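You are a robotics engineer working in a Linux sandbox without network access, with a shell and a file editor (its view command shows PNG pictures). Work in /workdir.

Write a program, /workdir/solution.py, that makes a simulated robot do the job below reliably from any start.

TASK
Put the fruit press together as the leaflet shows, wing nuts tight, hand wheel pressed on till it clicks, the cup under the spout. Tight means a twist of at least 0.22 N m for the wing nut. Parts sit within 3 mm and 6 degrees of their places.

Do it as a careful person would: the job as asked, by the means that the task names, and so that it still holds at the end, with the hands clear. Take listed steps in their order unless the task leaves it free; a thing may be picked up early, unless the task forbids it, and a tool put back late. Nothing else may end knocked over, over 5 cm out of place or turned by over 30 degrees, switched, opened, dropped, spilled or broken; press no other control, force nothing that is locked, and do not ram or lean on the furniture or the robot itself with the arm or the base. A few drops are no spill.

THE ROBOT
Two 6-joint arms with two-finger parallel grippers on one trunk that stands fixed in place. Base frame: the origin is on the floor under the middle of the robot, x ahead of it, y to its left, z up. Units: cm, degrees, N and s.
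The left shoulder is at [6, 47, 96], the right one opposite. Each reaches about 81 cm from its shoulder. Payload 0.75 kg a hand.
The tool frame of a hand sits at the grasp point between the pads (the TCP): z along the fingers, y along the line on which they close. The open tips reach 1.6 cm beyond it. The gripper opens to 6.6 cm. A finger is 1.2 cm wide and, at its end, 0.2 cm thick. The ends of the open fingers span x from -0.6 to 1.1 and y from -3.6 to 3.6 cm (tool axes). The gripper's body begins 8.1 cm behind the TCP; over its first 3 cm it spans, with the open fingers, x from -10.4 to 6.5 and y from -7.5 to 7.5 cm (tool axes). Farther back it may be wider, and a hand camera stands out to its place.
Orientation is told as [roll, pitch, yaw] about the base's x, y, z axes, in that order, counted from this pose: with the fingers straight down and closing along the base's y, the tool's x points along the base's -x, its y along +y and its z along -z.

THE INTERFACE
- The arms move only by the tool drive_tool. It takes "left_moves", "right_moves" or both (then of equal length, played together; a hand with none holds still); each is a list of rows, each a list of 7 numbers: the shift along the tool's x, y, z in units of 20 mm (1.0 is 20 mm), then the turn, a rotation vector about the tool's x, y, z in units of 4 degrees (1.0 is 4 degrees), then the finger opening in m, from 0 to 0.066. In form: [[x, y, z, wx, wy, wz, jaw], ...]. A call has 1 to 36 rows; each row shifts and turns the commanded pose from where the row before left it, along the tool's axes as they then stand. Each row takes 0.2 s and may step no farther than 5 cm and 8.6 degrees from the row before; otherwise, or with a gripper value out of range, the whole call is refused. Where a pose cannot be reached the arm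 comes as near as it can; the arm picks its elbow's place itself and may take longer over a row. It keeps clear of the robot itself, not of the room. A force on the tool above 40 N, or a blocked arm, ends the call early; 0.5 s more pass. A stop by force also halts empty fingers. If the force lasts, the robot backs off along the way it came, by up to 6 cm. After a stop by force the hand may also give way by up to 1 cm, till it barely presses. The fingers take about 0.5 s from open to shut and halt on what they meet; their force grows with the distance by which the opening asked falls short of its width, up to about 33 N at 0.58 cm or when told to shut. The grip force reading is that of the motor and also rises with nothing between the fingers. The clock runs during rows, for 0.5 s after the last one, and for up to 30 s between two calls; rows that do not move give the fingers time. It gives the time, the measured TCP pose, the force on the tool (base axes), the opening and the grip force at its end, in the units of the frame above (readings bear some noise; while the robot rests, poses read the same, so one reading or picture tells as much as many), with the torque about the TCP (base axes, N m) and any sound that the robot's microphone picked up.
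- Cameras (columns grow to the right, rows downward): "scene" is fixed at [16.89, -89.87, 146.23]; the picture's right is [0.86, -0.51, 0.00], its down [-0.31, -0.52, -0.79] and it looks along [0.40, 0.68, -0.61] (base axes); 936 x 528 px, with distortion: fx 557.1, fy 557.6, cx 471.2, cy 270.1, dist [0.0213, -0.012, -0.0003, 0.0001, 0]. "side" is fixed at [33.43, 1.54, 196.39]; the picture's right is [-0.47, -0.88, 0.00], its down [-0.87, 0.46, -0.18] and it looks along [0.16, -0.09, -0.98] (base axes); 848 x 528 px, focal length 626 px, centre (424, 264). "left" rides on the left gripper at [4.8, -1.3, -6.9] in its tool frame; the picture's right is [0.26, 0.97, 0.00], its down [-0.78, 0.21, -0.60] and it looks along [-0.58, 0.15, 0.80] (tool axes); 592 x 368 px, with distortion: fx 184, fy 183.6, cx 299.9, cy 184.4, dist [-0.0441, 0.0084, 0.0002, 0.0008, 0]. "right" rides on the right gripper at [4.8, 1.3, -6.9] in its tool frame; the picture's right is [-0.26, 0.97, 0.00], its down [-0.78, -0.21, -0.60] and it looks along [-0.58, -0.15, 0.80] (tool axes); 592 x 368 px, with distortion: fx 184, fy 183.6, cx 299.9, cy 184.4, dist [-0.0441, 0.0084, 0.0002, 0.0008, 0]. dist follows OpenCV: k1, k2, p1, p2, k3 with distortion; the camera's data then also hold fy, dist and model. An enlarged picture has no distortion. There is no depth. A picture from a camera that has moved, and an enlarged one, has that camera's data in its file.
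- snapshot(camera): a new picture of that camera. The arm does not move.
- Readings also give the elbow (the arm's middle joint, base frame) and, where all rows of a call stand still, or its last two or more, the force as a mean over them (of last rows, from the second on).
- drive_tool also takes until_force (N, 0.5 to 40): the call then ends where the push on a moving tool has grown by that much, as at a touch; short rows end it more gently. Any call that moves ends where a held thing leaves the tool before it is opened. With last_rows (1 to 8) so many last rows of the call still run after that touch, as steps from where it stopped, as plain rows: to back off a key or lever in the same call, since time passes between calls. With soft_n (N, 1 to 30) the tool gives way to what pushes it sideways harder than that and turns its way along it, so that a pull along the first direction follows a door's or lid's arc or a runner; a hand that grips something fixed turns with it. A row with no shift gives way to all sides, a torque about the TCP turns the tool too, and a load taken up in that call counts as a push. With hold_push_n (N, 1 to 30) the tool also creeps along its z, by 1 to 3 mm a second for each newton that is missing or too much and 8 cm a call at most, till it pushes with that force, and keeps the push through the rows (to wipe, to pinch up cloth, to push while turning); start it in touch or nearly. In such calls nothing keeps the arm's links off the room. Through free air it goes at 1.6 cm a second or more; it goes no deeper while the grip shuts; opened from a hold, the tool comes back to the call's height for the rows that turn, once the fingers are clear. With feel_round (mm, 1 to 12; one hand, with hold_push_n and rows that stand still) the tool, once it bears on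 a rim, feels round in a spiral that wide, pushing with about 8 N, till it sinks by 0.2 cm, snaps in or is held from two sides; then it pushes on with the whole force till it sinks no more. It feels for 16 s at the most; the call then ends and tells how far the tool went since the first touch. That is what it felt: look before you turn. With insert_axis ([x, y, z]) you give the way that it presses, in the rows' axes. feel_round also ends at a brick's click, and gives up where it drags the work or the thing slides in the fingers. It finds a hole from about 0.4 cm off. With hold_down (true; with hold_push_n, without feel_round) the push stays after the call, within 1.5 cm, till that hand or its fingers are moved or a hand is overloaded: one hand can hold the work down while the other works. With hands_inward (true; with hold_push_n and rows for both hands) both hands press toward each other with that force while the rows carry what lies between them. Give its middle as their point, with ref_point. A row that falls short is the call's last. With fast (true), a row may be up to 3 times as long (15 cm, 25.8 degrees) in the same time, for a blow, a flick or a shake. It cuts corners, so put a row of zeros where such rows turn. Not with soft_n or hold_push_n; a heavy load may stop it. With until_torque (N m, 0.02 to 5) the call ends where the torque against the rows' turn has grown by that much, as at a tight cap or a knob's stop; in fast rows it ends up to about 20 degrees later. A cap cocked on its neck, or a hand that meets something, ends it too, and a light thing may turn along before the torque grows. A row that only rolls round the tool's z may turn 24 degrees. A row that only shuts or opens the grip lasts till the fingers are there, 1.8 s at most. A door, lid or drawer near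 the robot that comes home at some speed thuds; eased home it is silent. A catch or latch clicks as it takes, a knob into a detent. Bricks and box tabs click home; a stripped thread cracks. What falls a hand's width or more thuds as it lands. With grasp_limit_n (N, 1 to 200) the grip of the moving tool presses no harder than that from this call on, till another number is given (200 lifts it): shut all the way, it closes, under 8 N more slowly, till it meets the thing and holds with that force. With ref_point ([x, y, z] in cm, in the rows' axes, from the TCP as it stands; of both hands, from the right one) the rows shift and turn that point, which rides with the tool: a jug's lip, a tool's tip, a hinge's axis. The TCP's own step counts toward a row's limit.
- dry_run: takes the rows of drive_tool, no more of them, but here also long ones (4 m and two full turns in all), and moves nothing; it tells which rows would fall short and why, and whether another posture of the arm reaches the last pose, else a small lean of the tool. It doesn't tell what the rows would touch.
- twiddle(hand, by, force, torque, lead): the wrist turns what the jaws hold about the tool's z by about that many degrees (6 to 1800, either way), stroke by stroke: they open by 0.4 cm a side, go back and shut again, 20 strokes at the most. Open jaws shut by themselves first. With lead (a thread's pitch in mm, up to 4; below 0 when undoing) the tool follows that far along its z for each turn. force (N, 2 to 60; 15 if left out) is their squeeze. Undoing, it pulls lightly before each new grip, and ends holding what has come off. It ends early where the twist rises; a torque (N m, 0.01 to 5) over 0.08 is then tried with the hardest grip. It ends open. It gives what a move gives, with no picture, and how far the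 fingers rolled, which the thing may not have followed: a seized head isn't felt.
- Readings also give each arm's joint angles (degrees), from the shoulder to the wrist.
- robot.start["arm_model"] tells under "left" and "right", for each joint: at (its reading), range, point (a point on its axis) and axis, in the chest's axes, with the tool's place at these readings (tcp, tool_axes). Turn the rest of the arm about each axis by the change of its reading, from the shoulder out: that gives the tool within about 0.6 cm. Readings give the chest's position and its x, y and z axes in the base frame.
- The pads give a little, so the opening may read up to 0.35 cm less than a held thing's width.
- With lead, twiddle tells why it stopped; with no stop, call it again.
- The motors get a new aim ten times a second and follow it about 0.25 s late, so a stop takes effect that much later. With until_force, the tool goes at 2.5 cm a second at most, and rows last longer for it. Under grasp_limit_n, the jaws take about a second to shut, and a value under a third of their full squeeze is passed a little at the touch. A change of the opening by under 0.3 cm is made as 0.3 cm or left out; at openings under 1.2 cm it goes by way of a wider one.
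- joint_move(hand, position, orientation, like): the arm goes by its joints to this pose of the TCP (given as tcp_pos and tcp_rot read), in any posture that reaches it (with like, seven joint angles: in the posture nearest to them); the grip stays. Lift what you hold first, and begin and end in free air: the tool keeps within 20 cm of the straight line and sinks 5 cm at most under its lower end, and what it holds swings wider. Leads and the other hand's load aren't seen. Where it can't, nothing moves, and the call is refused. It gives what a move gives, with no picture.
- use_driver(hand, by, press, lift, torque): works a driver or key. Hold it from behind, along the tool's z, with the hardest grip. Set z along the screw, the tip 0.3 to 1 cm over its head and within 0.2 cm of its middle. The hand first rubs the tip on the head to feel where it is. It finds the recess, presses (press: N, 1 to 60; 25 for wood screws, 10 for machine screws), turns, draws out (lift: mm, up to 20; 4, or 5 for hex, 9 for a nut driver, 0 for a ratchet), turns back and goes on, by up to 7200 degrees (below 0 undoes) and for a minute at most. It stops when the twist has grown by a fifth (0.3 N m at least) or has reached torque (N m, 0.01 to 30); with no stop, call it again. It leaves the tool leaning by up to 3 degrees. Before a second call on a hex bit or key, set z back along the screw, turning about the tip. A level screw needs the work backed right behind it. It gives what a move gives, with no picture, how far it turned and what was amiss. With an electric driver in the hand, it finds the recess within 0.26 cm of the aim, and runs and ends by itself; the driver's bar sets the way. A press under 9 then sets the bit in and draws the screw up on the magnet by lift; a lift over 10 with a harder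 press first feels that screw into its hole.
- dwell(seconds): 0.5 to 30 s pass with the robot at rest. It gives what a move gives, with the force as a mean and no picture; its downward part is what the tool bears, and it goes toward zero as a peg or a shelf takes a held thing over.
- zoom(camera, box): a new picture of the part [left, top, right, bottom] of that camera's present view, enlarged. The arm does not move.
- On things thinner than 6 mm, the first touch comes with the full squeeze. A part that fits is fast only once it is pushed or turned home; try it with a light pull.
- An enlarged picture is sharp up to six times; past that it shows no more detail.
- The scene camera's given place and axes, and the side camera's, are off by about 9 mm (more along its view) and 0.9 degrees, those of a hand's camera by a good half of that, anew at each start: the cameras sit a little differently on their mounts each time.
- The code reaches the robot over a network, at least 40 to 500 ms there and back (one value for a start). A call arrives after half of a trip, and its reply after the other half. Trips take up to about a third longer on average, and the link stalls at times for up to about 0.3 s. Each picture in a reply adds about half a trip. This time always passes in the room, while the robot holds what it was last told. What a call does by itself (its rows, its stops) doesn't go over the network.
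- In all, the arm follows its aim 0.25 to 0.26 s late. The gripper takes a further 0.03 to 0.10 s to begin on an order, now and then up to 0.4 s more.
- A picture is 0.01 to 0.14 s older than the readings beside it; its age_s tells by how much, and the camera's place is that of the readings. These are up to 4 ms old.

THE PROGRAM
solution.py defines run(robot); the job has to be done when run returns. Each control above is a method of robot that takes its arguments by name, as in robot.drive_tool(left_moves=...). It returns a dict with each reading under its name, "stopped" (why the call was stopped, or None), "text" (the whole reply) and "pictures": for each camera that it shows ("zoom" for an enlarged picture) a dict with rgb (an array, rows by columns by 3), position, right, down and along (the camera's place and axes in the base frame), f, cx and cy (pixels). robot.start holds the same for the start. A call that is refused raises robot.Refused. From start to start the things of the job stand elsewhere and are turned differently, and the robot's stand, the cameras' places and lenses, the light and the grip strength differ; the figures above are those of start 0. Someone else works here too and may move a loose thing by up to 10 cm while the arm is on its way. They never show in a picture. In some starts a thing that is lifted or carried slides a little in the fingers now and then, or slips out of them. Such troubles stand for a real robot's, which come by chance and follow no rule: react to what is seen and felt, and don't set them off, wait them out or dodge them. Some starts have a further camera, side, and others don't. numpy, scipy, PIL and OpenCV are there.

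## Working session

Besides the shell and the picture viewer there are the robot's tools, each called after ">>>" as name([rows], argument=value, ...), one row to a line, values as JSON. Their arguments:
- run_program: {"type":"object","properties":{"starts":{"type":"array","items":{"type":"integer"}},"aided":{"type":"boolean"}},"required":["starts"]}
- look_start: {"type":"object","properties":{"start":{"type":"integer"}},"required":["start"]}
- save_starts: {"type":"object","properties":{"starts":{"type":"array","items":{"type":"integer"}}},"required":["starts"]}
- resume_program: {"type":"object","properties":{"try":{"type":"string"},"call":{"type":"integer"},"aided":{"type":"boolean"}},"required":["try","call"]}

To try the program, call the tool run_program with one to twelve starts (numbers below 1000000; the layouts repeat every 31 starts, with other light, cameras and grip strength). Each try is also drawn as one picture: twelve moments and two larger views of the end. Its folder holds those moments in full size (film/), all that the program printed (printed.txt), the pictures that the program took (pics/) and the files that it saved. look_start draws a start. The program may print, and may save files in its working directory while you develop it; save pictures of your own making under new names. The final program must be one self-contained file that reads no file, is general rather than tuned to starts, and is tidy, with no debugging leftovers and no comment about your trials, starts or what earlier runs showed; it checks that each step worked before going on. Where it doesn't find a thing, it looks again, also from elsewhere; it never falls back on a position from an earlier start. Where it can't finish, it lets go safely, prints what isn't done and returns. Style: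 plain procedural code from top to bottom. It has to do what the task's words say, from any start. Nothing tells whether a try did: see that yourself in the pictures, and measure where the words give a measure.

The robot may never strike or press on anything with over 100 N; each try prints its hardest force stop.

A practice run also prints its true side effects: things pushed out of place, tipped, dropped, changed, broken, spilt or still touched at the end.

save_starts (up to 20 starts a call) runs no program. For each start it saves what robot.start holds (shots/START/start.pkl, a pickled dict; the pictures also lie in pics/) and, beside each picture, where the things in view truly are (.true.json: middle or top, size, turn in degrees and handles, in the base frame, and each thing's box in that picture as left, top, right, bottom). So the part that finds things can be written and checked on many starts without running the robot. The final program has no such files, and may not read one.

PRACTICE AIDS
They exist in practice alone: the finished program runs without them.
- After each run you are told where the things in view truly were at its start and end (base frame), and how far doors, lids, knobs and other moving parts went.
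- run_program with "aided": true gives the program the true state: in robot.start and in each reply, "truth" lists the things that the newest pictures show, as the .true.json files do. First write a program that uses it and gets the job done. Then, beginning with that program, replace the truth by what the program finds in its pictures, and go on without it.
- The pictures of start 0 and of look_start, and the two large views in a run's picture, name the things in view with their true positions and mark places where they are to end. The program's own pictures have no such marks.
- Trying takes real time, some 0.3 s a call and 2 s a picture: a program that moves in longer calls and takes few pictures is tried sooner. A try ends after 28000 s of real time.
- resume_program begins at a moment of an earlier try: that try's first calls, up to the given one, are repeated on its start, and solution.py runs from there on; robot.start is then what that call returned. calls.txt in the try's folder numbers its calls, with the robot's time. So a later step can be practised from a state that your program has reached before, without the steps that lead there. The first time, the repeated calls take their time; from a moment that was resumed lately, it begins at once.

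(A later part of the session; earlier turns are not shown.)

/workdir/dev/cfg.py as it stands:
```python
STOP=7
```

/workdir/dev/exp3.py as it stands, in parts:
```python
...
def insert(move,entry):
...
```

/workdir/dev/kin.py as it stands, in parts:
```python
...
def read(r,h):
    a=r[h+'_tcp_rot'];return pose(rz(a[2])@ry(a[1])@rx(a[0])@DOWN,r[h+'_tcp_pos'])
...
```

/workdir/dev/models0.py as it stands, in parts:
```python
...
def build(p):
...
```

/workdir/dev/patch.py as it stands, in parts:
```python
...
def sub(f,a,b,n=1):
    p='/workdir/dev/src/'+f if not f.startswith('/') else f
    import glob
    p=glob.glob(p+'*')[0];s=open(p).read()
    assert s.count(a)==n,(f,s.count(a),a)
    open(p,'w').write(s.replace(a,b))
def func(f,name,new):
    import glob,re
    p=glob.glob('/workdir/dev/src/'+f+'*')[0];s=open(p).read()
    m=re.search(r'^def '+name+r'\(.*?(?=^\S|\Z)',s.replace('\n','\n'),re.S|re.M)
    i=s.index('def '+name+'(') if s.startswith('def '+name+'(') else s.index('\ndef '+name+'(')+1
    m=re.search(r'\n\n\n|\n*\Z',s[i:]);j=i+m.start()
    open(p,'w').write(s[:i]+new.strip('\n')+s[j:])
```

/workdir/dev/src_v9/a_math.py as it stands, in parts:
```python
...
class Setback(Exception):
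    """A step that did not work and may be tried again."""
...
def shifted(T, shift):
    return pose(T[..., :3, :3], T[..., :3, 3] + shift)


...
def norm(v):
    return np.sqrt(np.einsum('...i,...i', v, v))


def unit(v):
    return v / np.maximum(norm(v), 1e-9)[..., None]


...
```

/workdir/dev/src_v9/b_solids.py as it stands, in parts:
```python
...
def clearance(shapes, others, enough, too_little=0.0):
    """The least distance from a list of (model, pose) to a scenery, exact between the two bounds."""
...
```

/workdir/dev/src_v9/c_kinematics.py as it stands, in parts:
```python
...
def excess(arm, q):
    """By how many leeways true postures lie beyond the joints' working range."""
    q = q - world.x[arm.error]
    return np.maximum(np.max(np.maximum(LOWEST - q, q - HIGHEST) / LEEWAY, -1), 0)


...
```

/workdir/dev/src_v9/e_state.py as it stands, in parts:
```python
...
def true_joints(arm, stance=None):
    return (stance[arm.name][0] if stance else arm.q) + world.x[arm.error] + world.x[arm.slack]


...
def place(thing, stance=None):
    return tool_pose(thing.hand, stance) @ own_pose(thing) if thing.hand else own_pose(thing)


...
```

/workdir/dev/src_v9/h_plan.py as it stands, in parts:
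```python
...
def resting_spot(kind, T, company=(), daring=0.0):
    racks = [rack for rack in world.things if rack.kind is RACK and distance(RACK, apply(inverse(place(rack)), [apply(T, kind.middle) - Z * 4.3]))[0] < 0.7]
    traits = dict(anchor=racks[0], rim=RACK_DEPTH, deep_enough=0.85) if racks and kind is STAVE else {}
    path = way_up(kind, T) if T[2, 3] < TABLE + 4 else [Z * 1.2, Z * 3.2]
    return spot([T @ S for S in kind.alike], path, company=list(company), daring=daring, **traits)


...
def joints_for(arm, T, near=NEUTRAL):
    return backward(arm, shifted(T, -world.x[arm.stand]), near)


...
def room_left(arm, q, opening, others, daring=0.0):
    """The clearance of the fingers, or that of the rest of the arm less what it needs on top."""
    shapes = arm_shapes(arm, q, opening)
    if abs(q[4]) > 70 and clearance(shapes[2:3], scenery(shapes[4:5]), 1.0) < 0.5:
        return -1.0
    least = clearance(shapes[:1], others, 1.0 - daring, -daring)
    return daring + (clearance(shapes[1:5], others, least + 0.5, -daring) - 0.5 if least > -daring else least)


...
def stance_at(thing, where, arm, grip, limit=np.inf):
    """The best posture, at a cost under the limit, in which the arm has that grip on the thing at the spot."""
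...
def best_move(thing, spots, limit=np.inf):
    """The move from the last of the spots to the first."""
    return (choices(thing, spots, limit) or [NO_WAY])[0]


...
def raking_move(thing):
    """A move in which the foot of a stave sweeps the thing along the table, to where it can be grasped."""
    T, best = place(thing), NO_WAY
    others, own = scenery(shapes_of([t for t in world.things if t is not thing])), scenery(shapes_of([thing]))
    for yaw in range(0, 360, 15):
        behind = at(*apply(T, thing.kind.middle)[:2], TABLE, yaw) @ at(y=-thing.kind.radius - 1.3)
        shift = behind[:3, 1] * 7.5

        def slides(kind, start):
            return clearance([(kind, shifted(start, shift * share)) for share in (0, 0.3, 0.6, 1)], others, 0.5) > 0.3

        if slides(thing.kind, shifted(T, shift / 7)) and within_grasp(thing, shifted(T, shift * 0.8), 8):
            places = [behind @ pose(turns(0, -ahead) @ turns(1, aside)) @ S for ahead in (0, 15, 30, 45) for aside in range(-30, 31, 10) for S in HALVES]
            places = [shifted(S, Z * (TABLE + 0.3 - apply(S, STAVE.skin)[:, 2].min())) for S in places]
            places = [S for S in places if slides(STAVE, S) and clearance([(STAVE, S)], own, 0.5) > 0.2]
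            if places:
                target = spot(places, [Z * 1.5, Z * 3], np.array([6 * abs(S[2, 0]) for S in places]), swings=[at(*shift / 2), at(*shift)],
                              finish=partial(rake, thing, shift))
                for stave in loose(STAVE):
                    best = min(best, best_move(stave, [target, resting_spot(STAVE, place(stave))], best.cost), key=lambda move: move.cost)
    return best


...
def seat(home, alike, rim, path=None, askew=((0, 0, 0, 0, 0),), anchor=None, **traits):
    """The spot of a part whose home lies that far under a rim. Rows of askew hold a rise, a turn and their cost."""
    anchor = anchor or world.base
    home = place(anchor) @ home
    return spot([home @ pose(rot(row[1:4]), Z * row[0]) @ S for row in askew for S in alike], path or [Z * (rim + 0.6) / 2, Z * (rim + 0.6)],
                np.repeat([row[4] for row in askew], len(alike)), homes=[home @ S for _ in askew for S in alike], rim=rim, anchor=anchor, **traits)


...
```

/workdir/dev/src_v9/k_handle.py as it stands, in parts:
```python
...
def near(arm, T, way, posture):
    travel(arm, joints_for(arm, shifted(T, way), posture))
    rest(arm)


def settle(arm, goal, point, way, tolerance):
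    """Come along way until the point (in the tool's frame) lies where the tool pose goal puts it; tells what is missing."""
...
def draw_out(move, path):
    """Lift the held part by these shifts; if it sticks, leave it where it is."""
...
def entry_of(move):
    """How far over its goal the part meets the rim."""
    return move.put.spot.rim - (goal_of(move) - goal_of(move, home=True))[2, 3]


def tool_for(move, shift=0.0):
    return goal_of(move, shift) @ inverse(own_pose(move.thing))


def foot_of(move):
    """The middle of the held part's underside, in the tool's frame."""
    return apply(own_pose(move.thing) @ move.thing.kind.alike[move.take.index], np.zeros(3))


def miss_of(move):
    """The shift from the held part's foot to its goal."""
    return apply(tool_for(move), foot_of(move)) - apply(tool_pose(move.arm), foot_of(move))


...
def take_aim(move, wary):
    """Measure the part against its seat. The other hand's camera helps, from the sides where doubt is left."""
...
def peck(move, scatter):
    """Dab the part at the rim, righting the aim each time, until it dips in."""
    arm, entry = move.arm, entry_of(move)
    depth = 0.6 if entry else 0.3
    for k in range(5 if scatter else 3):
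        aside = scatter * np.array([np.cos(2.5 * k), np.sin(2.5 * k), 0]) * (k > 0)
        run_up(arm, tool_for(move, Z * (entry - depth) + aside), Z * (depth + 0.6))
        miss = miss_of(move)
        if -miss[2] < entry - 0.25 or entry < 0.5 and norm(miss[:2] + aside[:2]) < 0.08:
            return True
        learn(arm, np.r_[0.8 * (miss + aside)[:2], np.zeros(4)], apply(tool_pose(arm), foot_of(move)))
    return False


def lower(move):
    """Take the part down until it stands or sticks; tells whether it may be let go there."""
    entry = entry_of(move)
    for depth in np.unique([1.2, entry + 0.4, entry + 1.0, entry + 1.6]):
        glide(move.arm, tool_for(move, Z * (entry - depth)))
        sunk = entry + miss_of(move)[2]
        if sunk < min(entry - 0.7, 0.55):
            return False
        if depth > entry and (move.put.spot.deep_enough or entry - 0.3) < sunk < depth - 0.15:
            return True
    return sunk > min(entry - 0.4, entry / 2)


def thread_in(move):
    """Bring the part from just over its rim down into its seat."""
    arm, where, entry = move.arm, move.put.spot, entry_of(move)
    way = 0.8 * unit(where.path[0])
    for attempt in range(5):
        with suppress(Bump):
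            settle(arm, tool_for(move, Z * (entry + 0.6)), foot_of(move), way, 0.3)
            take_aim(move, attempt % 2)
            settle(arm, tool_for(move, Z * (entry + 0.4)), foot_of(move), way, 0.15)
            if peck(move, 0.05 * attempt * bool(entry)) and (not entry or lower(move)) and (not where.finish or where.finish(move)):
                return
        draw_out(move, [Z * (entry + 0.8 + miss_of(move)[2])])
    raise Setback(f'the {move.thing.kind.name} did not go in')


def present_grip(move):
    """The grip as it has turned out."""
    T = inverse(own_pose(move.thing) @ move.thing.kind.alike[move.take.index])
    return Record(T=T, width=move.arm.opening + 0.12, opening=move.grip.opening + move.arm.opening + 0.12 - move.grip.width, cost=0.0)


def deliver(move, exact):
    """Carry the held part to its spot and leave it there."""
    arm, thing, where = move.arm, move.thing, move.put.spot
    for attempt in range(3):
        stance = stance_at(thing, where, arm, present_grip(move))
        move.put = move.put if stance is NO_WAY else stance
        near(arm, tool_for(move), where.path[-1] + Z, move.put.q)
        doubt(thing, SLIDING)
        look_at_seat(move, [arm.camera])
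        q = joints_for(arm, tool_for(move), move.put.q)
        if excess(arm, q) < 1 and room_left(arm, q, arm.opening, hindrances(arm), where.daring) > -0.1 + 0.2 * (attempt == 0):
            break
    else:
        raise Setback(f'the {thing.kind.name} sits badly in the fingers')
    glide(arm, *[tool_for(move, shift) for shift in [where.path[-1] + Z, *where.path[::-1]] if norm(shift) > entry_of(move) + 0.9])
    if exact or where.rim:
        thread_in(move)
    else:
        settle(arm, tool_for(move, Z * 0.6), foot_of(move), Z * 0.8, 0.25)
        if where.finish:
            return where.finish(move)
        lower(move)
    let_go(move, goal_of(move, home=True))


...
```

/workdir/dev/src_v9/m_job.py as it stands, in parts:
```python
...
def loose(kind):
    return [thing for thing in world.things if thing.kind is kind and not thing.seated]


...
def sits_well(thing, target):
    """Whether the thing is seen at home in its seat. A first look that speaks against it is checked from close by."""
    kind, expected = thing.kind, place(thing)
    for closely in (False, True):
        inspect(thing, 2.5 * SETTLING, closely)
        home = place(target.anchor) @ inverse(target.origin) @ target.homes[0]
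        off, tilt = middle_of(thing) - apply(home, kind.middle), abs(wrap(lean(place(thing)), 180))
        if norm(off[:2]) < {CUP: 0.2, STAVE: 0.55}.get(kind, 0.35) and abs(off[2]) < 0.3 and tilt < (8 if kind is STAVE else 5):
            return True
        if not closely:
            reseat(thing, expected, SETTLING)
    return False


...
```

```bash
cd /workdir/dev; grep -n "def clearance" -A22 src/b_solids.py; cat > p23.py <<'E'
from patch import *
sub('k_',"""        if -miss[2] < entry - 0.25 or entry < 0.5 and norm(miss[:2] + aside[:2]) < 0.08:""",
"""        if -miss[2] < entry - 0.25 and norm(miss[:2]) < 0.6 or entry < 0.5 and norm(miss[:2] + aside[:2]) < 0.08:""")
sub('k_',"""        if sunk < min(entry - 0.7, 0.55):
            return False""","""        if sunk < min(entry - 0.7, 0.55) or entry and norm(miss_of(move)[:2]) > 0.9:
            return False""")
func('k_','thread_in','''def thread_in(move):
    """Bring the part from just over its rim down into its seat."""
    arm, where = move.arm, move.put.spot
    way = 0.8 * unit(where.path[0])
    for attempt in range(5):
        with suppress(Bump):
            settle(arm, tool_for(move, Z * (entry_of(move) + 0.6)), foot_of(move), way, 0.3)
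            take_aim(move, attempt % 2)
            if not (within_reach(move, true_joints(arm)) or restance(move) and within_reach(move, true_joints(arm))):
                break
            entry = entry_of(move)
            settle(arm, tool_for(move, Z * (entry + 0.4)), foot_of(move), way, 0.15)
            if peck(move, 0.05 * attempt * bool(entry)) and (not entry or lower(move)) and (not where.finish or where.finish(move)):
                return
        draw_out(move, [Z * (entry_of(move) + 0.8 + miss_of(move)[2])])
    raise Setback(f'the {move.thing.kind.name} did not go in')


def within_reach(move, posture):
    q = joints_for(move.arm, tool_for(move), posture)
    return excess(move.arm, q) < 1 and np.abs(q - posture).max() < 45


def restance(move):
    """Choose the part's pose at its spot anew, for the grip as it has turned out; tells whether there is one."""
    stance = stance_at(move.thing, move.put.spot, move.arm, present_grip(move))
    move.put = move.put if stance is NO_WAY else stance
    return stance is not NO_WAY
''')
sub('k_',"""        stance = stance_at(thing, where, arm, present_grip(move))
        move.put = move.put if stance is NO_WAY else stance
        near(""","""        restance(move)
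        near(""")
sub('h_',"""    return daring + (clearance(shapes[1:5], others, least + 0.5, -daring) - 0.5 if least > -daring else least)""",
"""    spare = 0.5 + max(daring - 0.2, 0)
    return daring + (clearance(shapes[1:5], others, least + spare, -daring) - spare if least > -daring else least)""")
sub('m_',"abs(off[2]) < 0.3 and","abs(off[2]) < (0.6 if kind is STRAINER else 0.3) and")
sub('h_',"""                for stave in loose(STAVE):
                    best = min(best, best_move(stave, [target, resting_spot(STAVE, place(stave))], best.cost), key=lambda move: move.cost)
""","""                later = min(best_move(thing, [resting_spot(thing.kind, shifted(T, shift * 0.7))]).cost, 20)
                for stave in loose(STAVE):
                    move = best_move(stave, [target, resting_spot(STAVE, place(stave))], best.cost - later)
                    if move is not NO_WAY:
                        best, move.cost = move, move.cost + later
""")
E
python p23.py; cat patch.py
```

```text
93:def clearance(shapes, others, enough, too_little=0.0):
94-    """The least distance from a list of (model, pose) to a scenery, exact between the two bounds."""
95-    least = enough
96-    for a, A in shapes:
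97-        T = others.into @ A
98-        R, half = T[:, :3, :3], a.high - a.middle
99-        offset = R @ a.middle + T[:, :3, 3] - others.middles
100-        apart = np.maximum(np.abs(offset) - np.abs(R) @ half - others.halves,
101-                           np.abs(offset[:, None] @ R)[:, 0] - (others.halves[:, None] @ np.abs(R))[:, 0] - half).max(1)
102-        for k in np.nonzero(apart < max(least, 0))[0]:
103-            b = others.shapes[k][0]
104-            for m, points in ((b, apply(T[k], a.skin)), (a, apply(inverse(T[k]), b.skin))):
105-                inside = np.abs(points - m.middle) < m.high - m.middle + max(least, 0)
106-                points = points[inside[:, 0] & inside[:, 1] & inside[:, 2]]
107-                if len(points):
108-                    least = min(least, distance(m, points).min())
109-            if least < too_little:
110-                return least
111-    return least
112-
113-
114-def blocks(m, eye, points):
115-    """Which lines of sight from eye to points (in the model's frame) the model cuts."""
import sys
def sub(f,a,b,n=1):
    p='/workdir/dev/src/'+f if not f.startswith('/') else f
    import glob
    p=glob.glob(p+'*')[0];s=open(p).read()
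    assert s.count(a)==n,(f,s.count(a),a)
    open(p,'w').write(s.replace(a,b))
def func(f,name,new):
    import glob,re
    p=glob.glob('/workdir/dev/src/'+f+'*')[0];s=open(p).read()
    m=re.search(r'^def '+name+r'\(.*?(?=^\S|\Z)',s.replace('\n','\n'),re.S|re.M)
    i=s.index('def '+name+'(') if s.startswith('def '+name+'(') else s.index('\ndef '+name+'(')+1
    m=re.search(r'\n\n\n|\n*\Z',s[i:]);j=i+m.start()
    open(p,'w').write(s[:i]+new.strip('\n')+s[j:])
```

```bash
cd /workdir/dev; head -30 src/a_math.py; cat > build.py <<'E'
# build.py [dev]: write solution.py from src/, or the dev stub
import glob,sys
if sys.argv[1:]==['dev']: text="import sys; sys.path.insert(0,'/workdir/dev')\nfrom full import run\n"
else: text=''.join(open(f).read() for f in sorted(glob.glob('/workdir/dev/src/*.py')))
compile(text,'solution.py','exec');open('/workdir/solution.py','w').write(text);print(len(text.split('\n')),'lines')
E
python -m pyflakes --version; python build.py; python -c "
import sys; sys.path.insert(0,'/workdir'); import solution; print(solution.run)"; rm -rf /workdir/__pycache__; python build.py dev; (QUICK=1 timeout 500 python mock.py 0 | tail -32 | cut -c1-150)
```

```text
from contextlib import suppress
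from functools import lru_cache, partial
from itertools import chain, islice, permutations

import cv2
import numpy as np
from scipy.spatial.transform import Rotation

cv2.setNumThreads(1)


class Record:
    def __init__(self, **fields):
        vars(self).update(fields)


class Setback(Exception):
    """A step that did not work and may be tried again."""


class Surprise(Setback):
    """A part that is not where it was thought to be."""


class Bump(Setback):
    """A move that the robot stopped."""


# ---------------------------------------------------------------- poses (cm, degrees)

2405 lines
<function run at 0x7fc694740040>
3 lines
0 [ 60. -10.] sta:r33:13>! str:l12:5> {giving up: the strainer could not be put in its place; not done: the strainer, the staves, the hoop, the left s
python3.13: No module named pyflakes
```

```bash
cd /workdir/dev; cat mock.py; (QUICK=1 timeout 500 python mock.py 0 | fold -w 200 | head -20)
```

```text
# offline test of the whole job: ideal arms, stubbed vision, collision audit of every row
from t_plan import *
import dbg,traceback,importlib
G=vars(dbg);src={}
for f in ('l_fasten','m_job'): exec(compile(open(f'/workdir/dev/src/{f}.py').read(),f'/workdir/dev/src/{f}.py','exec'),G)
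M=Record(width={},out=[],worst={},calls=0,pics=0,label='',rows=0)
def note(s): print(s,end=' ',flush=True)
class Fake:
    class Refused(Exception): pass
    def __init__(s): s.cmd={a.name:a.q+sag_and_friction(a,a.q)[0] for a in world.arms};s.q={a.name:a.q.copy() for a in world.arms};s.gap={'left':6.6,'right':6.6}
    def go(s,a,aim):
        s.cmd[a.name]=aim;sag,fr=sag_and_friction(a,s.q[a.name]);s.q[a.name]=np.clip(s.q[a.name],aim-sag-fr,aim-sag+fr);M.rows+=1
        if AUDIT: audit(a,s.q[a.name],s.gap[a.name])
    def reply(s,text=''):
        M.calls+=1;r=dict(t=0,stopped=None,text=text)
        for a in world.arms:
            q=s.q[a.name];T=forward(a,q)
            r.update({a.name+'_joint angles':np.insert(q*a.mirror,2,0),a.name+'_tcp_pos':T[:3,3],a.name+'_tcp_rot':Rotation.from_matrix(T[:3,:3]@FINGERS_DOWN).as_euler('xyz',degrees=True),
                      a.name+'_finger_gap':s.gap[a.name],a.name+'_ft_torque':[0,0,M.twist()],a.name+'_ft_force':[0,0,0]})
        return r
    def drive_tool(s,**k):
        a=next(a for a in world.arms if a.name+'_moves' in k);rows=np.array(k[a.name+'_moves']);T=forward(a,s.cmd[a.name])
        if not 1<=len(rows)<=36 or norm(rows[:,:3]).max()*2>5 or norm(rows[:,3:6]).max()*4>8.6 or not np.isfinite(rows).all():
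            note(f'REFUSED[{len(rows)} {norm(rows[:,:3]).max()*2:.1f} {norm(rows[:,3:6]).max()*4:.1f} {sys._getframe(3).f_code.co_name}/{sys._getframe(4).f_code.co_name}]');raise s.Refused
        for r in rows:
            T=T@pose(rot(r[3:6]*4),r[:3]*2);s.gap[a.name]=r[6]*100 if r[6]>0 else M.width[a.name]
            s.go(a,backward(a,T,s.cmd[a.name]))
        return s.reply('snap')
    def joint_move(s,hand,position,orientation,like):
        a=next(a for a in world.arms if a.name==hand);s.go(a,np.delete(like,2)*a.mirror);return s.reply()
M.twist=lambda:0.0
AUDIT=True
def audit(a,q,gap_):
    if M.label in('tighten','press_home','start_thread') and M.rows%5: return
    sh=arm_shapes(a,q,gap_)[:5]
    o=other_arm(a);T=[t for t in world.things if t is not a.held and not (t is M.thing and M.label in ('grasp','carry','draw_out','deliver','tighten','let_go'))]
    O=shapes_of(T)+room()+arm_shapes(o,o.q,o.opening);names=[t.kind.name for t in T]+['table','wall','trunk']+['other']*7
    if a.held and M.label not in('let_go','thread_in','lower','grasp','draw_out','press_home','start_thread'): sh.append((a.held.kind,tool_at(a,q)@own_pose(a.held)))
    if clearance(sh,scenery(O),0.1)<-0.12:
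        d,n=min((clearance([x],scenery([y]),1),(NAMES+['held'])[i]+'/'+names[j]) for i,x in enumerate(sh) for j,y in enumerate(O))
        f=sys._getframe(3);st=[]
        while f and len(st)<7: st.append(f.f_code.co_name);f=f.f_back
        key=M.thing.kind.name[:3]+':'+n+'@'+'<'.join([x for x in st if x not in('drive','follow','call','w')][:2])
        M.worst[key]=min(M.worst.get(key,0),d)
def wrap_(name,before=None,after=None):
    f=G[name]
    def w(*a,**k):
        old,M.label=M.label,name
        if before: before(*a,**k)
        try: r=f(*a,**k)
        finally: M.label=old
        return after(r,*a,**k) if after else r
    G[name]=w
def bf(m): M.width[m.arm.name]=m.grip.width-0.15;M.thing=m.thing
wrap_('grasp',bf);wrap_('draw_out');wrap_('carry')
for n in('let_go','thread_in','press_home','deliver'): wrap_(n)
def lower(m): G['glide'](m.arm,tool_for(m,-Z*(0.2+goal_of(m)[2,3]-goal_of(m,home=True)[2,3])));return True
G['lower']=lower;wrap_('lower')
_st=G['start_thread']
def start_thread(m,side):
    g=G['glide'];n=[0]
    def once(*a,**k):
        n[0]+=1
        if n[0]==1: g(*a,**k)
    G['glide']=once
    try: return _st(m,side)
    finally: G['glide']=g
G['start_thread']=start_thread;wrap_('start_thread')
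def bt(arm,nut,side):
    n=[0];M.width[arm.name]=0.9;M.thing=nut;note(f'sw{np.ptp(swing_range(arm,side)):.0f}')
    def tw(): n[0]+=1;return 0.0 if n[0]<25 else 1.0
    M.twist=tw
def at_(r,*a): M.twist=lambda:0.0
wrap_('tighten',bt,at_)
def nm(r,kind,*a):
    m,last=r
    if not last or m.cost>10: note(f'{m.thing.kind.name[:3]}:{m.arm.name[0]}{gname(m.grip)}:{m.cost:.0f}'+'>'*(not last)+'!'*(kind is not m.thing.kind))
    return r
wrap_('choose_move',after=nm)
def tv(c,p=None): M.pics+=1;return Record(camera=c)
import warnings;warnings.simplefilter("ignore")
G.update(TO_TABLE=0.3,reconsider=lambda *a:0,widest_doubt=lambda m:X*(0.1 if os.environ.get('HELP') else 0.01),take_view=tv,fit=lambda t,v,l=0:True,measure=lambda t,v:None,survey=lambda:None,set_up=lambda r:None,print=lambda s:note('{'+s.replace('trying again: ','')+' '+M.thing.kind.name+'@'+'>'.join(f.name for f in traceback.extract_tb(sys.exc_info()[2]) if f.name not in('w','install','<lambda>','run'))+'}'))
if os.environ.get('QUICK'):
    def f_(m): pass
    def d_(m,last): M.thing=m.thing;reseat(m.thing,goal_of(m,home=True),STANDING)
    G.update(carry=d_,park=lambda a:0,inspect=lambda *a:0,tighten=lambda *a:0,check_table=lambda:0)
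def loc_(t): world.things.append(t);return True
G['locate']=loc_
G['SETBACKS']=1 if os.environ.get('QUICK') else 2
def prepare(s):
    setup(s);world.robot=Fake();M.worst={};M.calls=M.pics=M.rows=0;M.thing=world.base
    for a in world.arms: a.aim=world.robot.cmd[a.name]
if os.environ.get('SKIP'): G['STEPS']=[s for s in G['STEPS'] if not any(x in s[0] for x in os.environ['SKIP'].split(','))]
if __name__=='__main__':
  for s in map(int,sys.argv[1:]):
    prepare(s);t0=time.process_time();print(s,place(world.base)[:2,3],end=' ')
    try: G['run'](world.robot)
    except Exception: traceback.print_exc(limit=-4)
    print(f'| {M.calls} calls {M.rows} rows {M.pics} pics',round(time.process_time()-t0),'s',{k:round(float(v),1) for k,v in M.worst.items()} or '',flush=True)
0 [ 60. -10.] sta:r33:13>! str:l12:5> {giving up: the strainer could not be put in its place; not done: the strainer, the staves, the hoop, the left sleeve, the right sleeve, the yoke, the left wing n
ut, the right wing nut, the hand wheel, the cup strainer@} | 0 calls 0 rows 0 pics 19 s 
```

```bash
cd /workdir/dev; echo "" > cfg.py; rm -rf src_v9; cp -r src src_v9; rm -rf ../runs/04[0-9]_*/pics ../runs/04[0-9]_*/rec
```

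```text
(no output)
```

>>> run_program(starts=[191,192,195,206,208,211,213,214,215,217,199], aided=true)

```text
start 191: the program ran to its end; ended at 2584 s after 1193 calls; force stops 0; side effects: none; picture: runs/054_start191/film.png
truly, at the start (base frame, cm): oak stave middle [45.2, 34.1, 79.3], turned -92.0 degrees; oak stave middle [45.0, 28.9, 79.3], turned -92.0 degrees; oak stave middle [44.8, 23.7, 79.3], turned -92.0 degrees; oak stave middle [44.6, 18.5, 79.3], turned -92.0 degrees; oak stave middle [44.4, 13.3, 79.3], turned -92.0 degrees; oak stave middle [47.5, -28.3, 79.3], turned -102.0 degrees; oak stave middle [46.4, -33.3, 79.3], turned -102.0 degrees; oak stave middle [45.2, -38.4, 79.3], turned -102.0 degrees; oak stave middle [44.1, -43.5, 79.3], turned -102.0 degrees; oak stave middle [43.0, -48.6, 79.3], turned -102.0 degrees; post sleeve middle [51.9, 44.8, 77.0], turned -63.0 degrees; post sleeve middle [39.6, -19.0, 77.0], turned 147.0 degrees; strainer disc middle [35.8, 46.3, 75.5], turned 104.0 degrees; basket hoop middle [62.9, -42.2, 74.7], turned -84.0 degrees; press yoke middle [60.1, 28.1, 79.3], turned 111.0 degrees; enamel juice cup middle [39.8, 4.8, 75.9], turned -107.0 degrees
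truly, at the end (base frame, cm): oak stave middle [50.0, 0.6, 84.1], turned 0.0 degrees; oak stave middle [46.7, -0.5, 84.1], turned -144.0 degrees; oak stave middle [46.7, -9.6, 84.1], turned -37.0 degrees; oak stave middle [44.6, -3.3, 84.1], turned -108.0 degrees; oak stave middle [44.7, -6.7, 84.1], turned -72.0 degrees; oak stave middle [50.0, -10.6, 84.1], turned 180.0 degrees; oak stave middle [53.3, -0.5, 84.1], turned -37.0 degrees; oak stave middle [55.3, -3.3, 84.1], turned -73.0 degrees; oak stave middle [53.3, -9.5, 84.1], turned -144.0 degrees; oak stave middle [55.3, -6.8, 84.1], turned 72.0 degrees; post sleeve middle [50.0, 4.7, 88.8], turned -139.0 degrees; post sleeve middle [50.0, -14.8, 88.8], turned 134.0 degrees; strainer disc middle [50.1, -5.2, 81.1], turned 90.0 degrees; basket hoop middle [49.9, -4.9, 88.2], turned 16.0 degrees; press yoke middle [50.0, -5.1, 94.9], turned 90.0 degrees; enamel juice cup middle [37.8, -4.9, 76.2], turned -79.0 degrees
trying again: the nut is not where it was

start 192: the program ran to its end; ended at 2809 s after 1604 calls; force stops 10, the hardest at 54 N; side effects: none; picture: runs/054_start192/film.png
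truly, at the start (base frame, cm): oak stave middle [53.5, 33.1, 79.3], turned -89.0 degrees; oak stave middle [53.6, 27.9, 79.3], turned -89.0 degrees; oak stave middle [53.6, 22.7, 79.3], turned -89.0 degrees; oak stave middle [53.7, 17.5, 79.3], turned -89.0 degrees; oak stave middle [53.7, 12.3, 79.3], turned -89.0 degrees; oak stave middle [57.8, -28.2, 79.3], turned -89.0 degrees; oak stave middle [57.9, -33.4, 79.3], turned -89.0 degrees; oak stave middle [58.0, -38.6, 79.3], turned -89.0 degrees; oak stave middle [58.1, -43.8, 79.3], turned -89.0 degrees; oak stave middle [58.2, -49.0, 79.3], turned -89.0 degrees; post sleeve middle [48.6, -4.4, 77.0], turned -123.0 degrees; post sleeve middle [54.9, -22.1, 77.0], turned -131.0 degrees; strainer disc middle [41.2, 33.0, 75.5], turned -10.0 degrees; basket hoop middle [77.0, -44.4, 74.7], turned 71.0 degrees; press yoke middle [69.9, 17.0, 79.3], turned 71.0 degrees; enamel juice cup middle [47.1, 3.9, 75.9], turned -102.0 degrees
truly, at the end (base frame, cm): oak stave middle [56.7, -5.5, 84.1], turned -144.0 degrees; oak stave middle [54.7, -8.3, 84.1], turned -108.0 degrees; oak stave middle [56.7, -14.5, 84.1], turned 144.0 degrees; oak stave middle [60.0, -15.6, 84.1], turned 180.0 degrees; oak stave middle [54.7, -11.8, 84.1], turned -72.0 degrees; oak stave middle [63.3, -14.5, 84.1], turned -144.0 degrees; oak stave middle [60.0, -4.4, 84.1], turned 178.0 degrees; oak stave middle [63.3, -5.4, 84.1], turned -36.0 degrees; oak stave middle [65.3, -11.7, 84.1], turned -108.0 degrees; oak stave middle [65.3, -8.3, 84.1], turned -72.0 degrees; post sleeve middle [60.0, -19.8, 88.8], turned -109.0 degrees; post sleeve middle [60.1, -0.2, 88.8], turned -147.0 degrees; strainer disc middle [60.1, -10.2,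 81.1], turned -28.0 degrees; basket hoop middle [60.1, -10.0, 88.2], turned 91.0 degrees; press yoke middle [60.0, -10.0, 94.9], turned 90.0 degrees; enamel juice cup middle [47.7, -10.0, 76.2], turned -158.0 degrees
trying again: the stave did not go in
trying again: the arm met something on its way
trying again: the wing nut is still loose
trying again: the wing nut is still loose
trying again: the wing nut is still loose
trying again: the wing nut is still loose

start 195: the program ran to its end; ended at 2144 s after 1226 calls; force stops 0; side effects: none; picture: runs/054_start195/film.png
truly, at the start (base frame, cm): oak stave middle [43.6, 32.1, 79.3], turned -87.0 degrees; oak stave middle [43.9, 27.0, 79.3], turned -87.0 degrees; oak stave middle [44.2, 21.8, 79.3], turned -87.0 degrees; oak stave middle [44.5, 16.6, 79.3], turned -87.0 degrees; oak stave middle [44.8, 11.4, 79.3], turned -87.0 degrees; oak stave middle [45.8, -20.0, 79.3], turned -90.0 degrees; oak stave middle [45.8, -25.2, 79.3], turned -90.0 degrees; oak stave middle [45.8, -30.4, 79.3], turned -90.0 degrees; oak stave middle [45.8, -35.6, 79.3], turned -90.0 degrees; oak stave middle [45.8, -40.8, 79.3], turned -90.0 degrees; post sleeve middle [36.1, 27.3, 77.0], turned -120.0 degrees; post sleeve middle [47.7, -51.1, 77.0], turned -117.0 degrees; strainer disc middle [40.3, 50.6, 75.5], turned -71.0 degrees; basket hoop middle [65.5, -21.5, 74.7], turned -91.0 degrees; press yoke middle [64.3, 13.3, 79.3], turned -83.0 degrees; enamel juice cup middle [46.2, -9.3, 75.9], turned -10.0 degrees
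truly, at the end (base frame, cm): oak stave middle [60.3, -1.7, 84.1], turned -109.0 degrees; oak stave middle [49.7, 1.7, 84.1], turned 72.0 degrees; oak stave middle [49.7, -1.7, 84.1], turned -72.0 degrees; oak stave middle [51.7, -4.5, 84.1], turned 146.0 degrees; oak stave middle [55.0, 5.6, 84.1], turned 0.0 degrees; oak stave middle [51.7, 4.6, 84.1], turned -143.0 degrees; oak stave middle [58.3, -4.5, 84.1], turned -144.0 degrees; oak stave middle [55.0, -5.6, 84.1], turned 0.0 degrees; oak stave middle [60.3, 1.8, 84.1], turned -71.0 degrees; oak stave middle [58.3, 4.6, 84.1], turned -36.0 degrees; post sleeve middle [55.0, 9.8, 88.8], turned -148.0 degrees; post sleeve middle [55.1, -9.8, 88.8], turned -116.0 degrees; strainer disc middle [55.1, -0.2, 81.1], turned -84.0 degrees; basket hoop middle [55.0, 0.0, 88.2], turned -62.0 degrees; press yoke middle [55.1, 0.0, 94.9], turned -90.0 degrees; enamel juice cup middle [42.8, 0.1, 76.2], turned -67.0 degrees
trying again: the hoop is not where it was
trying again: the hoop slipped out of the fingers

start 206: the program ran to its end; ended at 2518 s after 1323 calls; force stops 1, the hardest at 40 N; side effects: none; picture: runs/054_start206/film.png
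truly, at the start (base frame, cm): oak stave middle [47.7, 34.1, 79.3], turned -92.0 degrees; oak stave middle [47.5, 28.9, 79.3], turned -92.0 degrees; oak stave middle [47.3, 23.7, 79.3], turned -92.0 degrees; oak stave middle [47.2, 18.5, 79.3], turned -92.0 degrees; oak stave middle [47.0, 13.3, 79.3], turned -92.0 degrees; oak stave middle [45.5, -28.4, 79.3], turned -93.0 degrees; oak stave middle [45.2, -33.6, 79.3], turned -93.0 degrees; oak stave middle [44.9, -38.8, 79.3], turned -93.0 degrees; oak stave middle [44.7, -44.0, 79.3], turned -93.0 degrees; oak stave middle [44.4, -49.1, 79.3], turned -93.0 degrees; post sleeve middle [44.6, -1.5, 77.0], turned -97.0 degrees; post sleeve middle [54.5, -23.0, 77.0], turned 30.0 degrees; strainer disc middle [33.4, 29.4, 75.5], turned 124.0 degrees; basket hoop middle [71.2, -37.7, 74.7], turned 133.0 degrees; press yoke middle [59.7, 9.4, 79.3], turned 94.0 degrees; enamel juice cup middle [32.2, -0.7, 75.9], turned -2.0 degrees
truly, at the end (base frame, cm): oak stave middle [46.7, -14.5, 84.1], turned -35.0 degrees; oak stave middle [44.7, -11.7, 84.1], turned -72.0 degrees; oak stave middle [44.6, -8.2, 84.1], turned -108.0 degrees; oak stave middle [50.0, -15.6, 84.1], turned 180.0 degrees; oak stave middle [46.8, -5.5, 84.1], turned -144.0 degrees; oak stave middle [53.3, -5.5, 84.1], turned -36.0 degrees; oak stave middle [53.3, -14.5, 84.1], turned -145.0 degrees; oak stave middle [55.3, -11.8, 84.1], turned 72.0 degrees; oak stave middle [50.0, -4.4, 84.1], turned -2.0 degrees; oak stave middle [55.3, -8.3, 84.1], turned -72.0 degrees; post sleeve middle [50.0, -0.2, 88.8], turned -89.0 degrees; post sleeve middle [50.0, -19.9, 88.8], turned -37.0 degrees; strainer disc middle [50.1, -10.2, 81.1], turned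 133.0 degrees; basket hoop middle [49.9, -10.0, 88.2], turned 123.0 degrees; press yoke middle [50.0, -10.0, 94.9], turned 90.0 degrees; enamel juice cup middle [37.8, -10.1, 76.2], turned -18.0 degrees
trying again: the stave did not go in
trying again: the hoop is not where it was

start 208: the program ran to its end; ended at 2422 s after 1164 calls; force stops 0; side effects: none; picture: runs/054_start208/film.png
truly, at the start (base frame, cm): oak stave middle [45.2, 40.3, 79.3], turned -87.0 degrees; oak stave middle [45.5, 35.1, 79.3], turned -87.0 degrees; oak stave middle [45.8, 29.9, 79.3], turned -87.0 degrees; oak stave middle [46.0, 24.8, 79.3], turned -87.0 degrees; oak stave middle [46.3, 19.6, 79.3], turned -87.0 degrees; oak stave middle [46.0, -19.6, 79.3], turned -90.0 degrees; oak stave middle [46.0, -24.8, 79.3], turned -90.0 degrees; oak stave middle [46.0, -30.0, 79.3], turned -90.0 degrees; oak stave middle [46.0, -35.2, 79.3], turned -90.0 degrees; oak stave middle [46.0, -40.4, 79.3], turned -90.0 degrees; post sleeve middle [53.5, 21.0, 77.0], turned 60.0 degrees; post sleeve middle [62.7, -10.6, 77.0], turned 109.0 degrees; strainer disc middle [30.2, 50.6, 75.5], turned 35.0 degrees; basket hoop middle [59.5, -25.9, 74.7], turned 9.0 degrees; press yoke middle [58.0, 41.9, 79.3], turned 101.0 degrees; enamel juice cup middle [35.5, 12.4, 75.9], turned -19.0 degrees
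truly, at the end (base frame, cm): oak stave middle [53.3, -4.6, 84.1], turned -144.0 degrees; oak stave middle [50.0, 5.6, 84.1], turned 0.0 degrees; oak stave middle [46.7, -4.5, 84.1], turned -36.0 degrees; oak stave middle [44.7, -1.7, 84.1], turned -72.0 degrees; oak stave middle [53.3, 4.5, 84.1], turned -36.0 degrees; oak stave middle [44.7, 1.7, 84.1], turned -108.0 degrees; oak stave middle [46.7, 4.5, 84.1], turned -144.0 degrees; oak stave middle [50.0, -5.6, 84.1], turned 179.0 degrees; post sleeve middle [49.9, 9.8, 88.8], turned 35.0 degrees; post sleeve middle [50.1, -9.8, 88.8], turned 109.0 degrees; strainer disc middle [50.0, -0.1, 81.1], turned -146.0 degrees; basket hoop middle [50.0, -0.1, 88.2], turned -34.0 degrees; press yoke middle [50.1, 0.0, 94.9], turned 90.0 degrees; enamel juice cup middle [37.8, -0.1, 76.2], turned -70.0 degrees; wing nut middle [50.0, 9.8, 94.3], turned 37.0 degrees; wing nut middle [50.0, -9.8, 94.3], turned -40.0 degrees
trying again: the nut slipped out of the fingers

start 211: the program ran to its end; ended at 2390 s after 1240 calls; force stops 0; side effects: none; picture: runs/054_start211/film.png
truly, at the start (base frame, cm): oak stave middle [41.2, 31.4, 79.3], turned -88.0 degrees; oak stave middle [41.3, 26.2, 79.3], turned -88.0 degrees; oak stave middle [41.5, 21.1, 79.3], turned -88.0 degrees; oak stave middle [41.7, 15.9, 79.3], turned -88.0 degrees; oak stave middle [41.8, 10.7, 79.3], turned -88.0 degrees; oak stave middle [49.4, -27.3, 79.3], turned -92.0 degrees; oak stave middle [49.3, -32.5, 79.3], turned -92.0 degrees; oak stave middle [49.1, -37.7, 79.3], turned -92.0 degrees; oak stave middle [49.0, -42.9, 79.3], turned -92.0 degrees; oak stave middle [48.8, -48.1, 79.3], turned -92.0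 degrees; post sleeve middle [39.0, -15.5, 77.0], turned 102.0 degrees; post sleeve middle [42.1, -24.3, 77.0], turned -77.0 degrees; strainer disc middle [53.6, 35.0, 75.5], turned -78.0 degrees; basket hoop middle [63.9, -32.3, 74.7], turned -173.0 degrees; press yoke middle [63.0, 5.1, 79.3], turned -90.0 degrees; enamel juice cup middle [52.7, 7.1, 75.9], turned -102.0 degrees
truly, at the end (base frame, cm): oak stave middle [51.8, -14.5, 84.1], turned -36.0 degrees; oak stave middle [49.6, -11.8, 84.1], turned -72.0 degrees; oak stave middle [49.7, -8.2, 84.1], turned -109.0 degrees; oak stave middle [51.7, -5.5, 84.1], turned -144.0 degrees; oak stave middle [55.0, -4.4, 84.1], turned -180.0 degrees; oak stave middle [58.3, -5.5, 84.1], turned -36.0 degrees; oak stave middle [58.3, -14.6, 84.1], turned -144.0 degrees; oak stave middle [60.4, -8.3, 84.1], turned -72.0 degrees; oak stave middle [55.0, -15.6, 84.1], turned -180.0 degrees; post sleeve middle [55.0, -0.1, 88.8], turned 122.0 degrees; post sleeve middle [55.1, -19.8, 88.8], turned -77.0 degrees; strainer disc middle [55.1, -10.0, 81.1], turned -154.0 degrees; basket hoop middle [55.1, -10.2, 88.2], turned -117.0 degrees; press yoke middle [55.0, -10.1, 94.9], turned -90.0 degrees; enamel juice cup middle [42.8, -10.1, 76.2], turned -123.0 degrees; wing nut middle [55.0, -0.2, 94.3], turned 59.0 degrees
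trying again: the strainer is not where it was

start 213: the program ran to its end; ended at 2343 s after 1283 calls; force stops 1, the hardest at 40 N; side effects: none; picture: runs/054_start213/film.png
truly, at the start (base frame, cm): oak stave middle [48.9, 32.7, 79.3], turned -78.0 degrees; oak stave middle [50.0, 27.6, 79.3], turned -78.0 degrees; oak stave middle [51.1, 22.5, 79.3], turned -78.0 degrees; oak stave middle [52.2, 17.4, 79.3], turned -78.0 degrees; oak stave middle [53.4, 12.4, 79.3], turned -78.0 degrees; oak stave middle [51.0, -29.6, 79.3], turned -90.0 degrees; oak stave middle [51.0, -34.8, 79.3], turned -90.0 degrees; oak stave middle [51.0, -40.0, 79.3], turned -90.0 degrees; oak stave middle [51.0, -45.2, 79.3], turned -90.0 degrees; oak stave middle [51.0, -50.4, 79.3], turned -90.0 degrees; post sleeve middle [40.1, 1.2, 77.0], turned -147.0 degrees; post sleeve middle [54.9, -58.2, 77.0], turned 118.0 degrees; strainer disc middle [37.6, 35.9, 75.5], turned -117.0 degrees; basket hoop middle [74.3, -39.1, 74.7], turned 103.0 degrees; press yoke middle [64.3, 7.3, 79.3], turned -86.0 degrees; enamel juice cup middle [32.2, -13.1, 75.9], turned 125.0 degrees
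truly, at the end (base frame, cm): oak stave middle [51.7, -5.5, 84.1], turned -145.0 degrees; oak stave middle [51.7, -14.5, 84.1], turned -36.0 degrees; oak stave middle [49.7, -8.3, 84.1], turned -108.0 degrees; oak stave middle [55.0, -15.6, 84.1], turned 180.0 degrees; oak stave middle [49.7, -11.8, 84.1], turned -72.0 degrees; oak stave middle [60.3, -8.2, 84.1], turned -72.0 degrees; oak stave middle [58.3, -14.5, 84.1], turned -144.0 degrees; oak stave middle [55.0, -4.4, 84.1], turned 180.0 degrees; post sleeve middle [55.0, -0.2, 88.8], turned -177.0 degrees; post sleeve middle [55.0, -19.8, 88.8], turned 172.0 degrees; strainer disc middle [55.2, -9.9, 81.1], turned 178.0 degrees; basket hoop middle [55.1, -10.0, 88.2], turned 115.0 degrees; press yoke middle [55.1, -10.0, 94.9], turned -90.0 degrees; enamel juice cup middle [42.8, -10.0, 76.2], turned -138.0 degrees; wing nut middle [55.0, -0.2, 94.3], turned 43.0 degrees; wing nut middle [55.0, -19.8, 94.3], turned 158.0 degrees
trying again: the sleeve slipped out of the fingers

start 214: the program ran to its end; ended at 2745 s after 1326 calls; force stops 2, the hardest at 46 N; side effects: none; picture: runs/054_start214/film.png
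truly, at the start (base frame, cm): oak stave middle [49.9, 38.3, 79.3], turned -90.0 degrees; oak stave middle [49.9, 33.1, 79.3], turned -90.0 degrees; oak stave middle [49.9, 27.9, 79.3], turned -90.0 degrees; oak stave middle [49.9, 22.7, 79.3], turned -90.0 degrees; oak stave middle [49.9, 17.5, 79.3], turned -90.0 degrees; oak stave middle [48.4, -20.8, 79.3], turned -101.0 degrees; oak stave middle [47.4, -25.9, 79.3], turned -101.0 degrees; oak stave middle [46.4, -31.0, 79.3], turned -101.0 degrees; oak stave middle [45.4, -36.1, 79.3], turned -101.0 degrees; oak stave middle [44.4, -41.2, 79.3], turned -101.0 degrees; post sleeve middle [34.5, 20.3, 77.0], turned -164.0 degrees; post sleeve middle [34.7, -30.7, 77.0], turned -52.0 degrees; strainer disc middle [39.1, 35.9, 75.5], turned -178.0 degrees; basket hoop middle [74.0, -27.5, 74.7], turned 169.0 degrees; press yoke middle [62.8, 26.2, 79.3], turned -100.0 degrees; enamel juice cup middle [41.1, 16.4, 75.9], turned -130.0 degrees
truly, at the end (base frame, cm): oak stave middle [58.3, -4.5, 84.1], turned -144.0 degrees; oak stave middle [55.0, 5.6, 84.1], turned -179.0 degrees; oak stave middle [60.3, -1.7, 84.1], turned -108.0 degrees; oak stave middle [51.7, -4.6, 84.1], turned -38.0 degrees; oak stave middle [58.4, 4.5, 84.1], turned -36.0 degrees; oak stave middle [49.7, -1.7, 84.1], turned -72.0 degrees; oak stave middle [51.7, 4.5, 84.1], turned -145.0 degrees; oak stave middle [49.7, 1.7, 84.1], turned -108.0 degrees; oak stave middle [55.0, -5.6, 84.1], turned 180.0 degrees; oak stave middle [60.3, 1.8, 84.1], turned -72.0 degrees; post sleeve middle [55.0, 9.8, 88.8], turned 153.0 degrees; post sleeve middle [55.0, -9.8, 88.8], turned -57.0 degrees; strainer disc middle [54.9, -0.1, 81.1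], turned -168.0 degrees; basket hoop middle [55.1, -0.1, 88.2], turned 176.0 degrees; press yoke middle [55.0, -0.1, 94.9], turned -90.0 degrees; enamel juice cup middle [42.8, 0.0, 76.2], turned -170.0 degrees
trying again: the stave did not go in
trying again: the arm met something on its way

start 215: the program ran to its end; ended at 2249 s after 1242 calls; force stops 2, the hardest at 50 N; side effects: none; picture: runs/054_start215/film.png
truly, at the start (base frame, cm): oak stave middle [48.1, 29.9, 79.3], turned -92.0 degrees; oak stave middle [47.9, 24.7, 79.3], turned -92.0 degrees; oak stave middle [47.8, 19.5, 79.3], turned -92.0 degrees; oak stave middle [47.6, 14.3, 79.3], turned -92.0 degrees; oak stave middle [47.5, 9.2, 79.3], turned -92.0 degrees; oak stave middle [47.8, -32.0, 79.3], turned -86.0 degrees; oak stave middle [48.2, -37.2, 79.3], turned -86.0 degrees; oak stave middle [48.5, -42.4, 79.3], turned -86.0 degrees; oak stave middle [48.8, -47.6, 79.3], turned -86.0 degrees; oak stave middle [49.2, -52.8, 79.3], turned -86.0 degrees; post sleeve middle [56.4, 42.5, 77.0], turned -118.0 degrees; post sleeve middle [35.4, -44.0, 77.0], turned 74.0 degrees; strainer disc middle [34.9, 29.7, 75.5], turned -59.0 degrees; basket hoop middle [62.7, -37.1, 74.7], turned -88.0 degrees; press yoke middle [63.1, 10.3, 79.3], turned 86.0 degrees; enamel juice cup middle [40.0, -1.1, 75.9], turned -152.0 degrees
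truly, at the end (base frame, cm): oak stave middle [46.7, -5.4, 84.1], turned -143.0 degrees; oak stave middle [46.8, -14.5, 84.1], turned -37.0 degrees; oak stave middle [44.7, -8.2, 84.1], turned -109.0 degrees; oak stave middle [50.0, -15.6, 84.1], turned -180.0 degrees; oak stave middle [44.7, -11.7, 84.1], turned 108.0 degrees; oak stave middle [53.3, -14.5, 84.1], turned -144.0 degrees; oak stave middle [55.4, -11.7, 84.1], turned -108.0 degrees; oak stave middle [50.0, -4.4, 84.1], turned 180.0 degrees; oak stave middle [55.4, -8.3, 84.1], turned -72.0 degrees; post sleeve middle [50.0, -19.8, 88.8], turned -147.0 degrees; post sleeve middle [50.0, -0.2, 88.8], turned 120.0 degrees; strainer disc middle [50.0, -10.2, 81.1], turned -55.0 degrees; basket hoop middle [50.1, -10.0, 88.2], turned 28.0 degrees; press yoke middle [50.1, -9.9, 94.9], turned 90.0 degrees; enamel juice cup middle [37.9, -10.1, 76.2], turned -156.0 degrees; wing nut middle [50.0, -0.2, 94.4], turned -77.0 degrees
trying again: the arm met something on its way

start 217: the program ran to its end; ended at 3357 s after 1642 calls; force stops 4, the hardest at 56 N; side effects: none; picture: runs/054_start217/film.png
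truly, at the start (base frame, cm): oak stave middle [60.4, 29.7, 79.3], turned -106.0 degrees; oak stave middle [58.9, 24.7, 79.3], turned -106.0 degrees; oak stave middle [57.5, 19.7, 79.3], turned -106.0 degrees; oak stave middle [56.0, 14.7, 79.3], turned -106.0 degrees; oak stave middle [54.5, 9.8, 79.3], turned -106.0 degrees; oak stave middle [56.0, -29.6, 79.3], turned -90.0 degrees; oak stave middle [56.0, -34.8, 79.3], turned -90.0 degrees; oak stave middle [56.0, -40.0, 79.3], turned -90.0 degrees; oak stave middle [56.0, -45.2, 79.3], turned -90.0 degrees; oak stave middle [56.0, -50.4, 79.3], turned -90.0 degrees; post sleeve middle [46.7, 27.0, 77.0], turned 155.0 degrees; post sleeve middle [39.0, -11.0, 77.0], turned 52.0 degrees; strainer disc middle [41.0, 35.9, 75.5], turned 27.0 degrees; basket hoop middle [76.9, -40.5, 74.7], turned 85.0 degrees; press yoke middle [72.1, 25.0, 79.3], turned 94.0 degrees; enamel juice cup middle [41.2, 4.8, 75.9], turned -101.0 degrees
truly, at the end (base frame, cm): oak stave middle [60.0, -15.6, 84.1], turned 178.0 degrees; oak stave middle [56.7, -14.5, 84.1], turned 143.0 degrees; oak stave middle [54.6, -11.7, 84.1], turned -72.0 degrees; oak stave middle [54.7, -8.2, 84.1], turned -108.0 degrees; oak stave middle [56.7, -5.5, 84.1], turned -143.0 degrees; oak stave middle [63.3, -14.5, 84.1], turned -144.0 degrees; oak stave middle [65.3, -11.8, 84.1], turned -108.0 degrees; oak stave middle [63.2, -5.5, 84.1], turned -36.0 degrees; oak stave middle [65.3, -8.3, 84.1], turned -72.0 degrees; oak stave middle [60.0, -4.4, 84.1], turned 178.0 degrees; post sleeve middle [60.0, -19.8, 88.8], turned 118.0 degrees; post sleeve middle [60.0, -0.2, 88.8], turned 15.0 degrees; strainer disc middle [60.2, -10.0, 81.1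], turned -75.0 degrees; basket hoop middle [60.1, -10.0, 88.2], turned 138.0 degrees; press yoke middle [60.1, -10.0, 94.9], turned 90.0 degrees; enamel juice cup middle [47.9, -9.9, 76.2], turned -125.0 degrees
trying again: the stave did not go in
trying again: the strainer is not where it was
trying again: the yoke sticks
trying again: the wing nut is still loose

start 199: the program ran to its end; ended at 3306 s after 1617 calls; force stops 1, the hardest at 40 N; side effects: none; picture: runs/054_start199/film.png
truly, at the start (base frame, cm): oak stave middle [50.5, 38.6, 79.3], turned -89.0 degrees; oak stave middle [50.6, 33.4, 79.3], turned -89.0 degrees; oak stave middle [50.7, 28.2, 79.3], turned -89.0 degrees; oak stave middle [50.8, 23.0, 79.3], turned -89.0 degrees; oak stave middle [50.9, 17.8, 79.3], turned -89.0 degrees; oak stave middle [50.5, -23.7, 79.3], turned -99.0 degrees; oak stave middle [49.7, -28.9, 79.3], turned -99.0 degrees; oak stave middle [49.0, -34.0, 79.3], turned -99.0 degrees; oak stave middle [48.2, -39.2, 79.3], turned -99.0 degrees; oak stave middle [47.4, -44.3, 79.3], turned -99.0 degrees; post sleeve middle [43.6, 19.7, 77.0], turned 179.0 degrees; post sleeve middle [67.1, -6.5, 77.0], turned -78.0 degrees; strainer disc middle [43.3, 50.2, 75.5], turned -15.0 degrees; basket hoop middle [65.9, -30.0, 74.7], turned 9.0 degrees; press yoke middle [64.6, 30.3, 79.3], turned -99.0 degrees; enamel juice cup middle [65.8, 8.0, 75.9], turned -140.0 degrees
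truly, at the end (base frame, cm): oak stave middle [60.3, -1.8, 84.1], turned -109.0 degrees; oak stave middle [48.2, -8.8, 74.9], turned 23.0 degrees; oak stave middle [49.9, 1.5, 82.0], turned -108.0 degrees; oak stave middle [58.3, -4.5, 84.1], turned -144.0 degrees; oak stave middle [55.0, 5.6, 84.1], turned 0.0 degrees; oak stave middle [51.7, 4.5, 84.1], turned -144.0 degrees; oak stave middle [55.0, -5.6, 84.1], turned 180.0 degrees; oak stave middle [60.3, 1.7, 84.1], turned -72.0 degrees; oak stave middle [58.3, 4.5, 84.1], turned -35.0 degrees; oak stave middle [49.7, -1.7, 84.1], turned 108.0 degrees; post sleeve middle [55.0, -9.8, 88.8], turned -166.0 degrees; post sleeve middle [55.0, 9.9, 88.8], turned 19.0 degrees; strainer disc middle [55.2, 0.2, 81.1], turned -28.0 degrees; basket hoop middle [55.0, 0.0, 88.2], turned -20.0 degrees; press yoke middle [55.0, -0.1, 94.9], turned -90.0 degrees; enamel juice cup middle [42.8, 0.0, 76.2], turned -119.0 degrees
trying again: the stave is not where it was put
trying again: the arm met something on its way
trying again: the fingers missed the stave
trying again: the fingers did not get round the stave
trying again: the fingers did not get round the stave
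trying again: the fingers did not get round the stave
trying again: the fingers missed the stave
trying again: the arm met something on its way
trying again: the arm met something on its way
```

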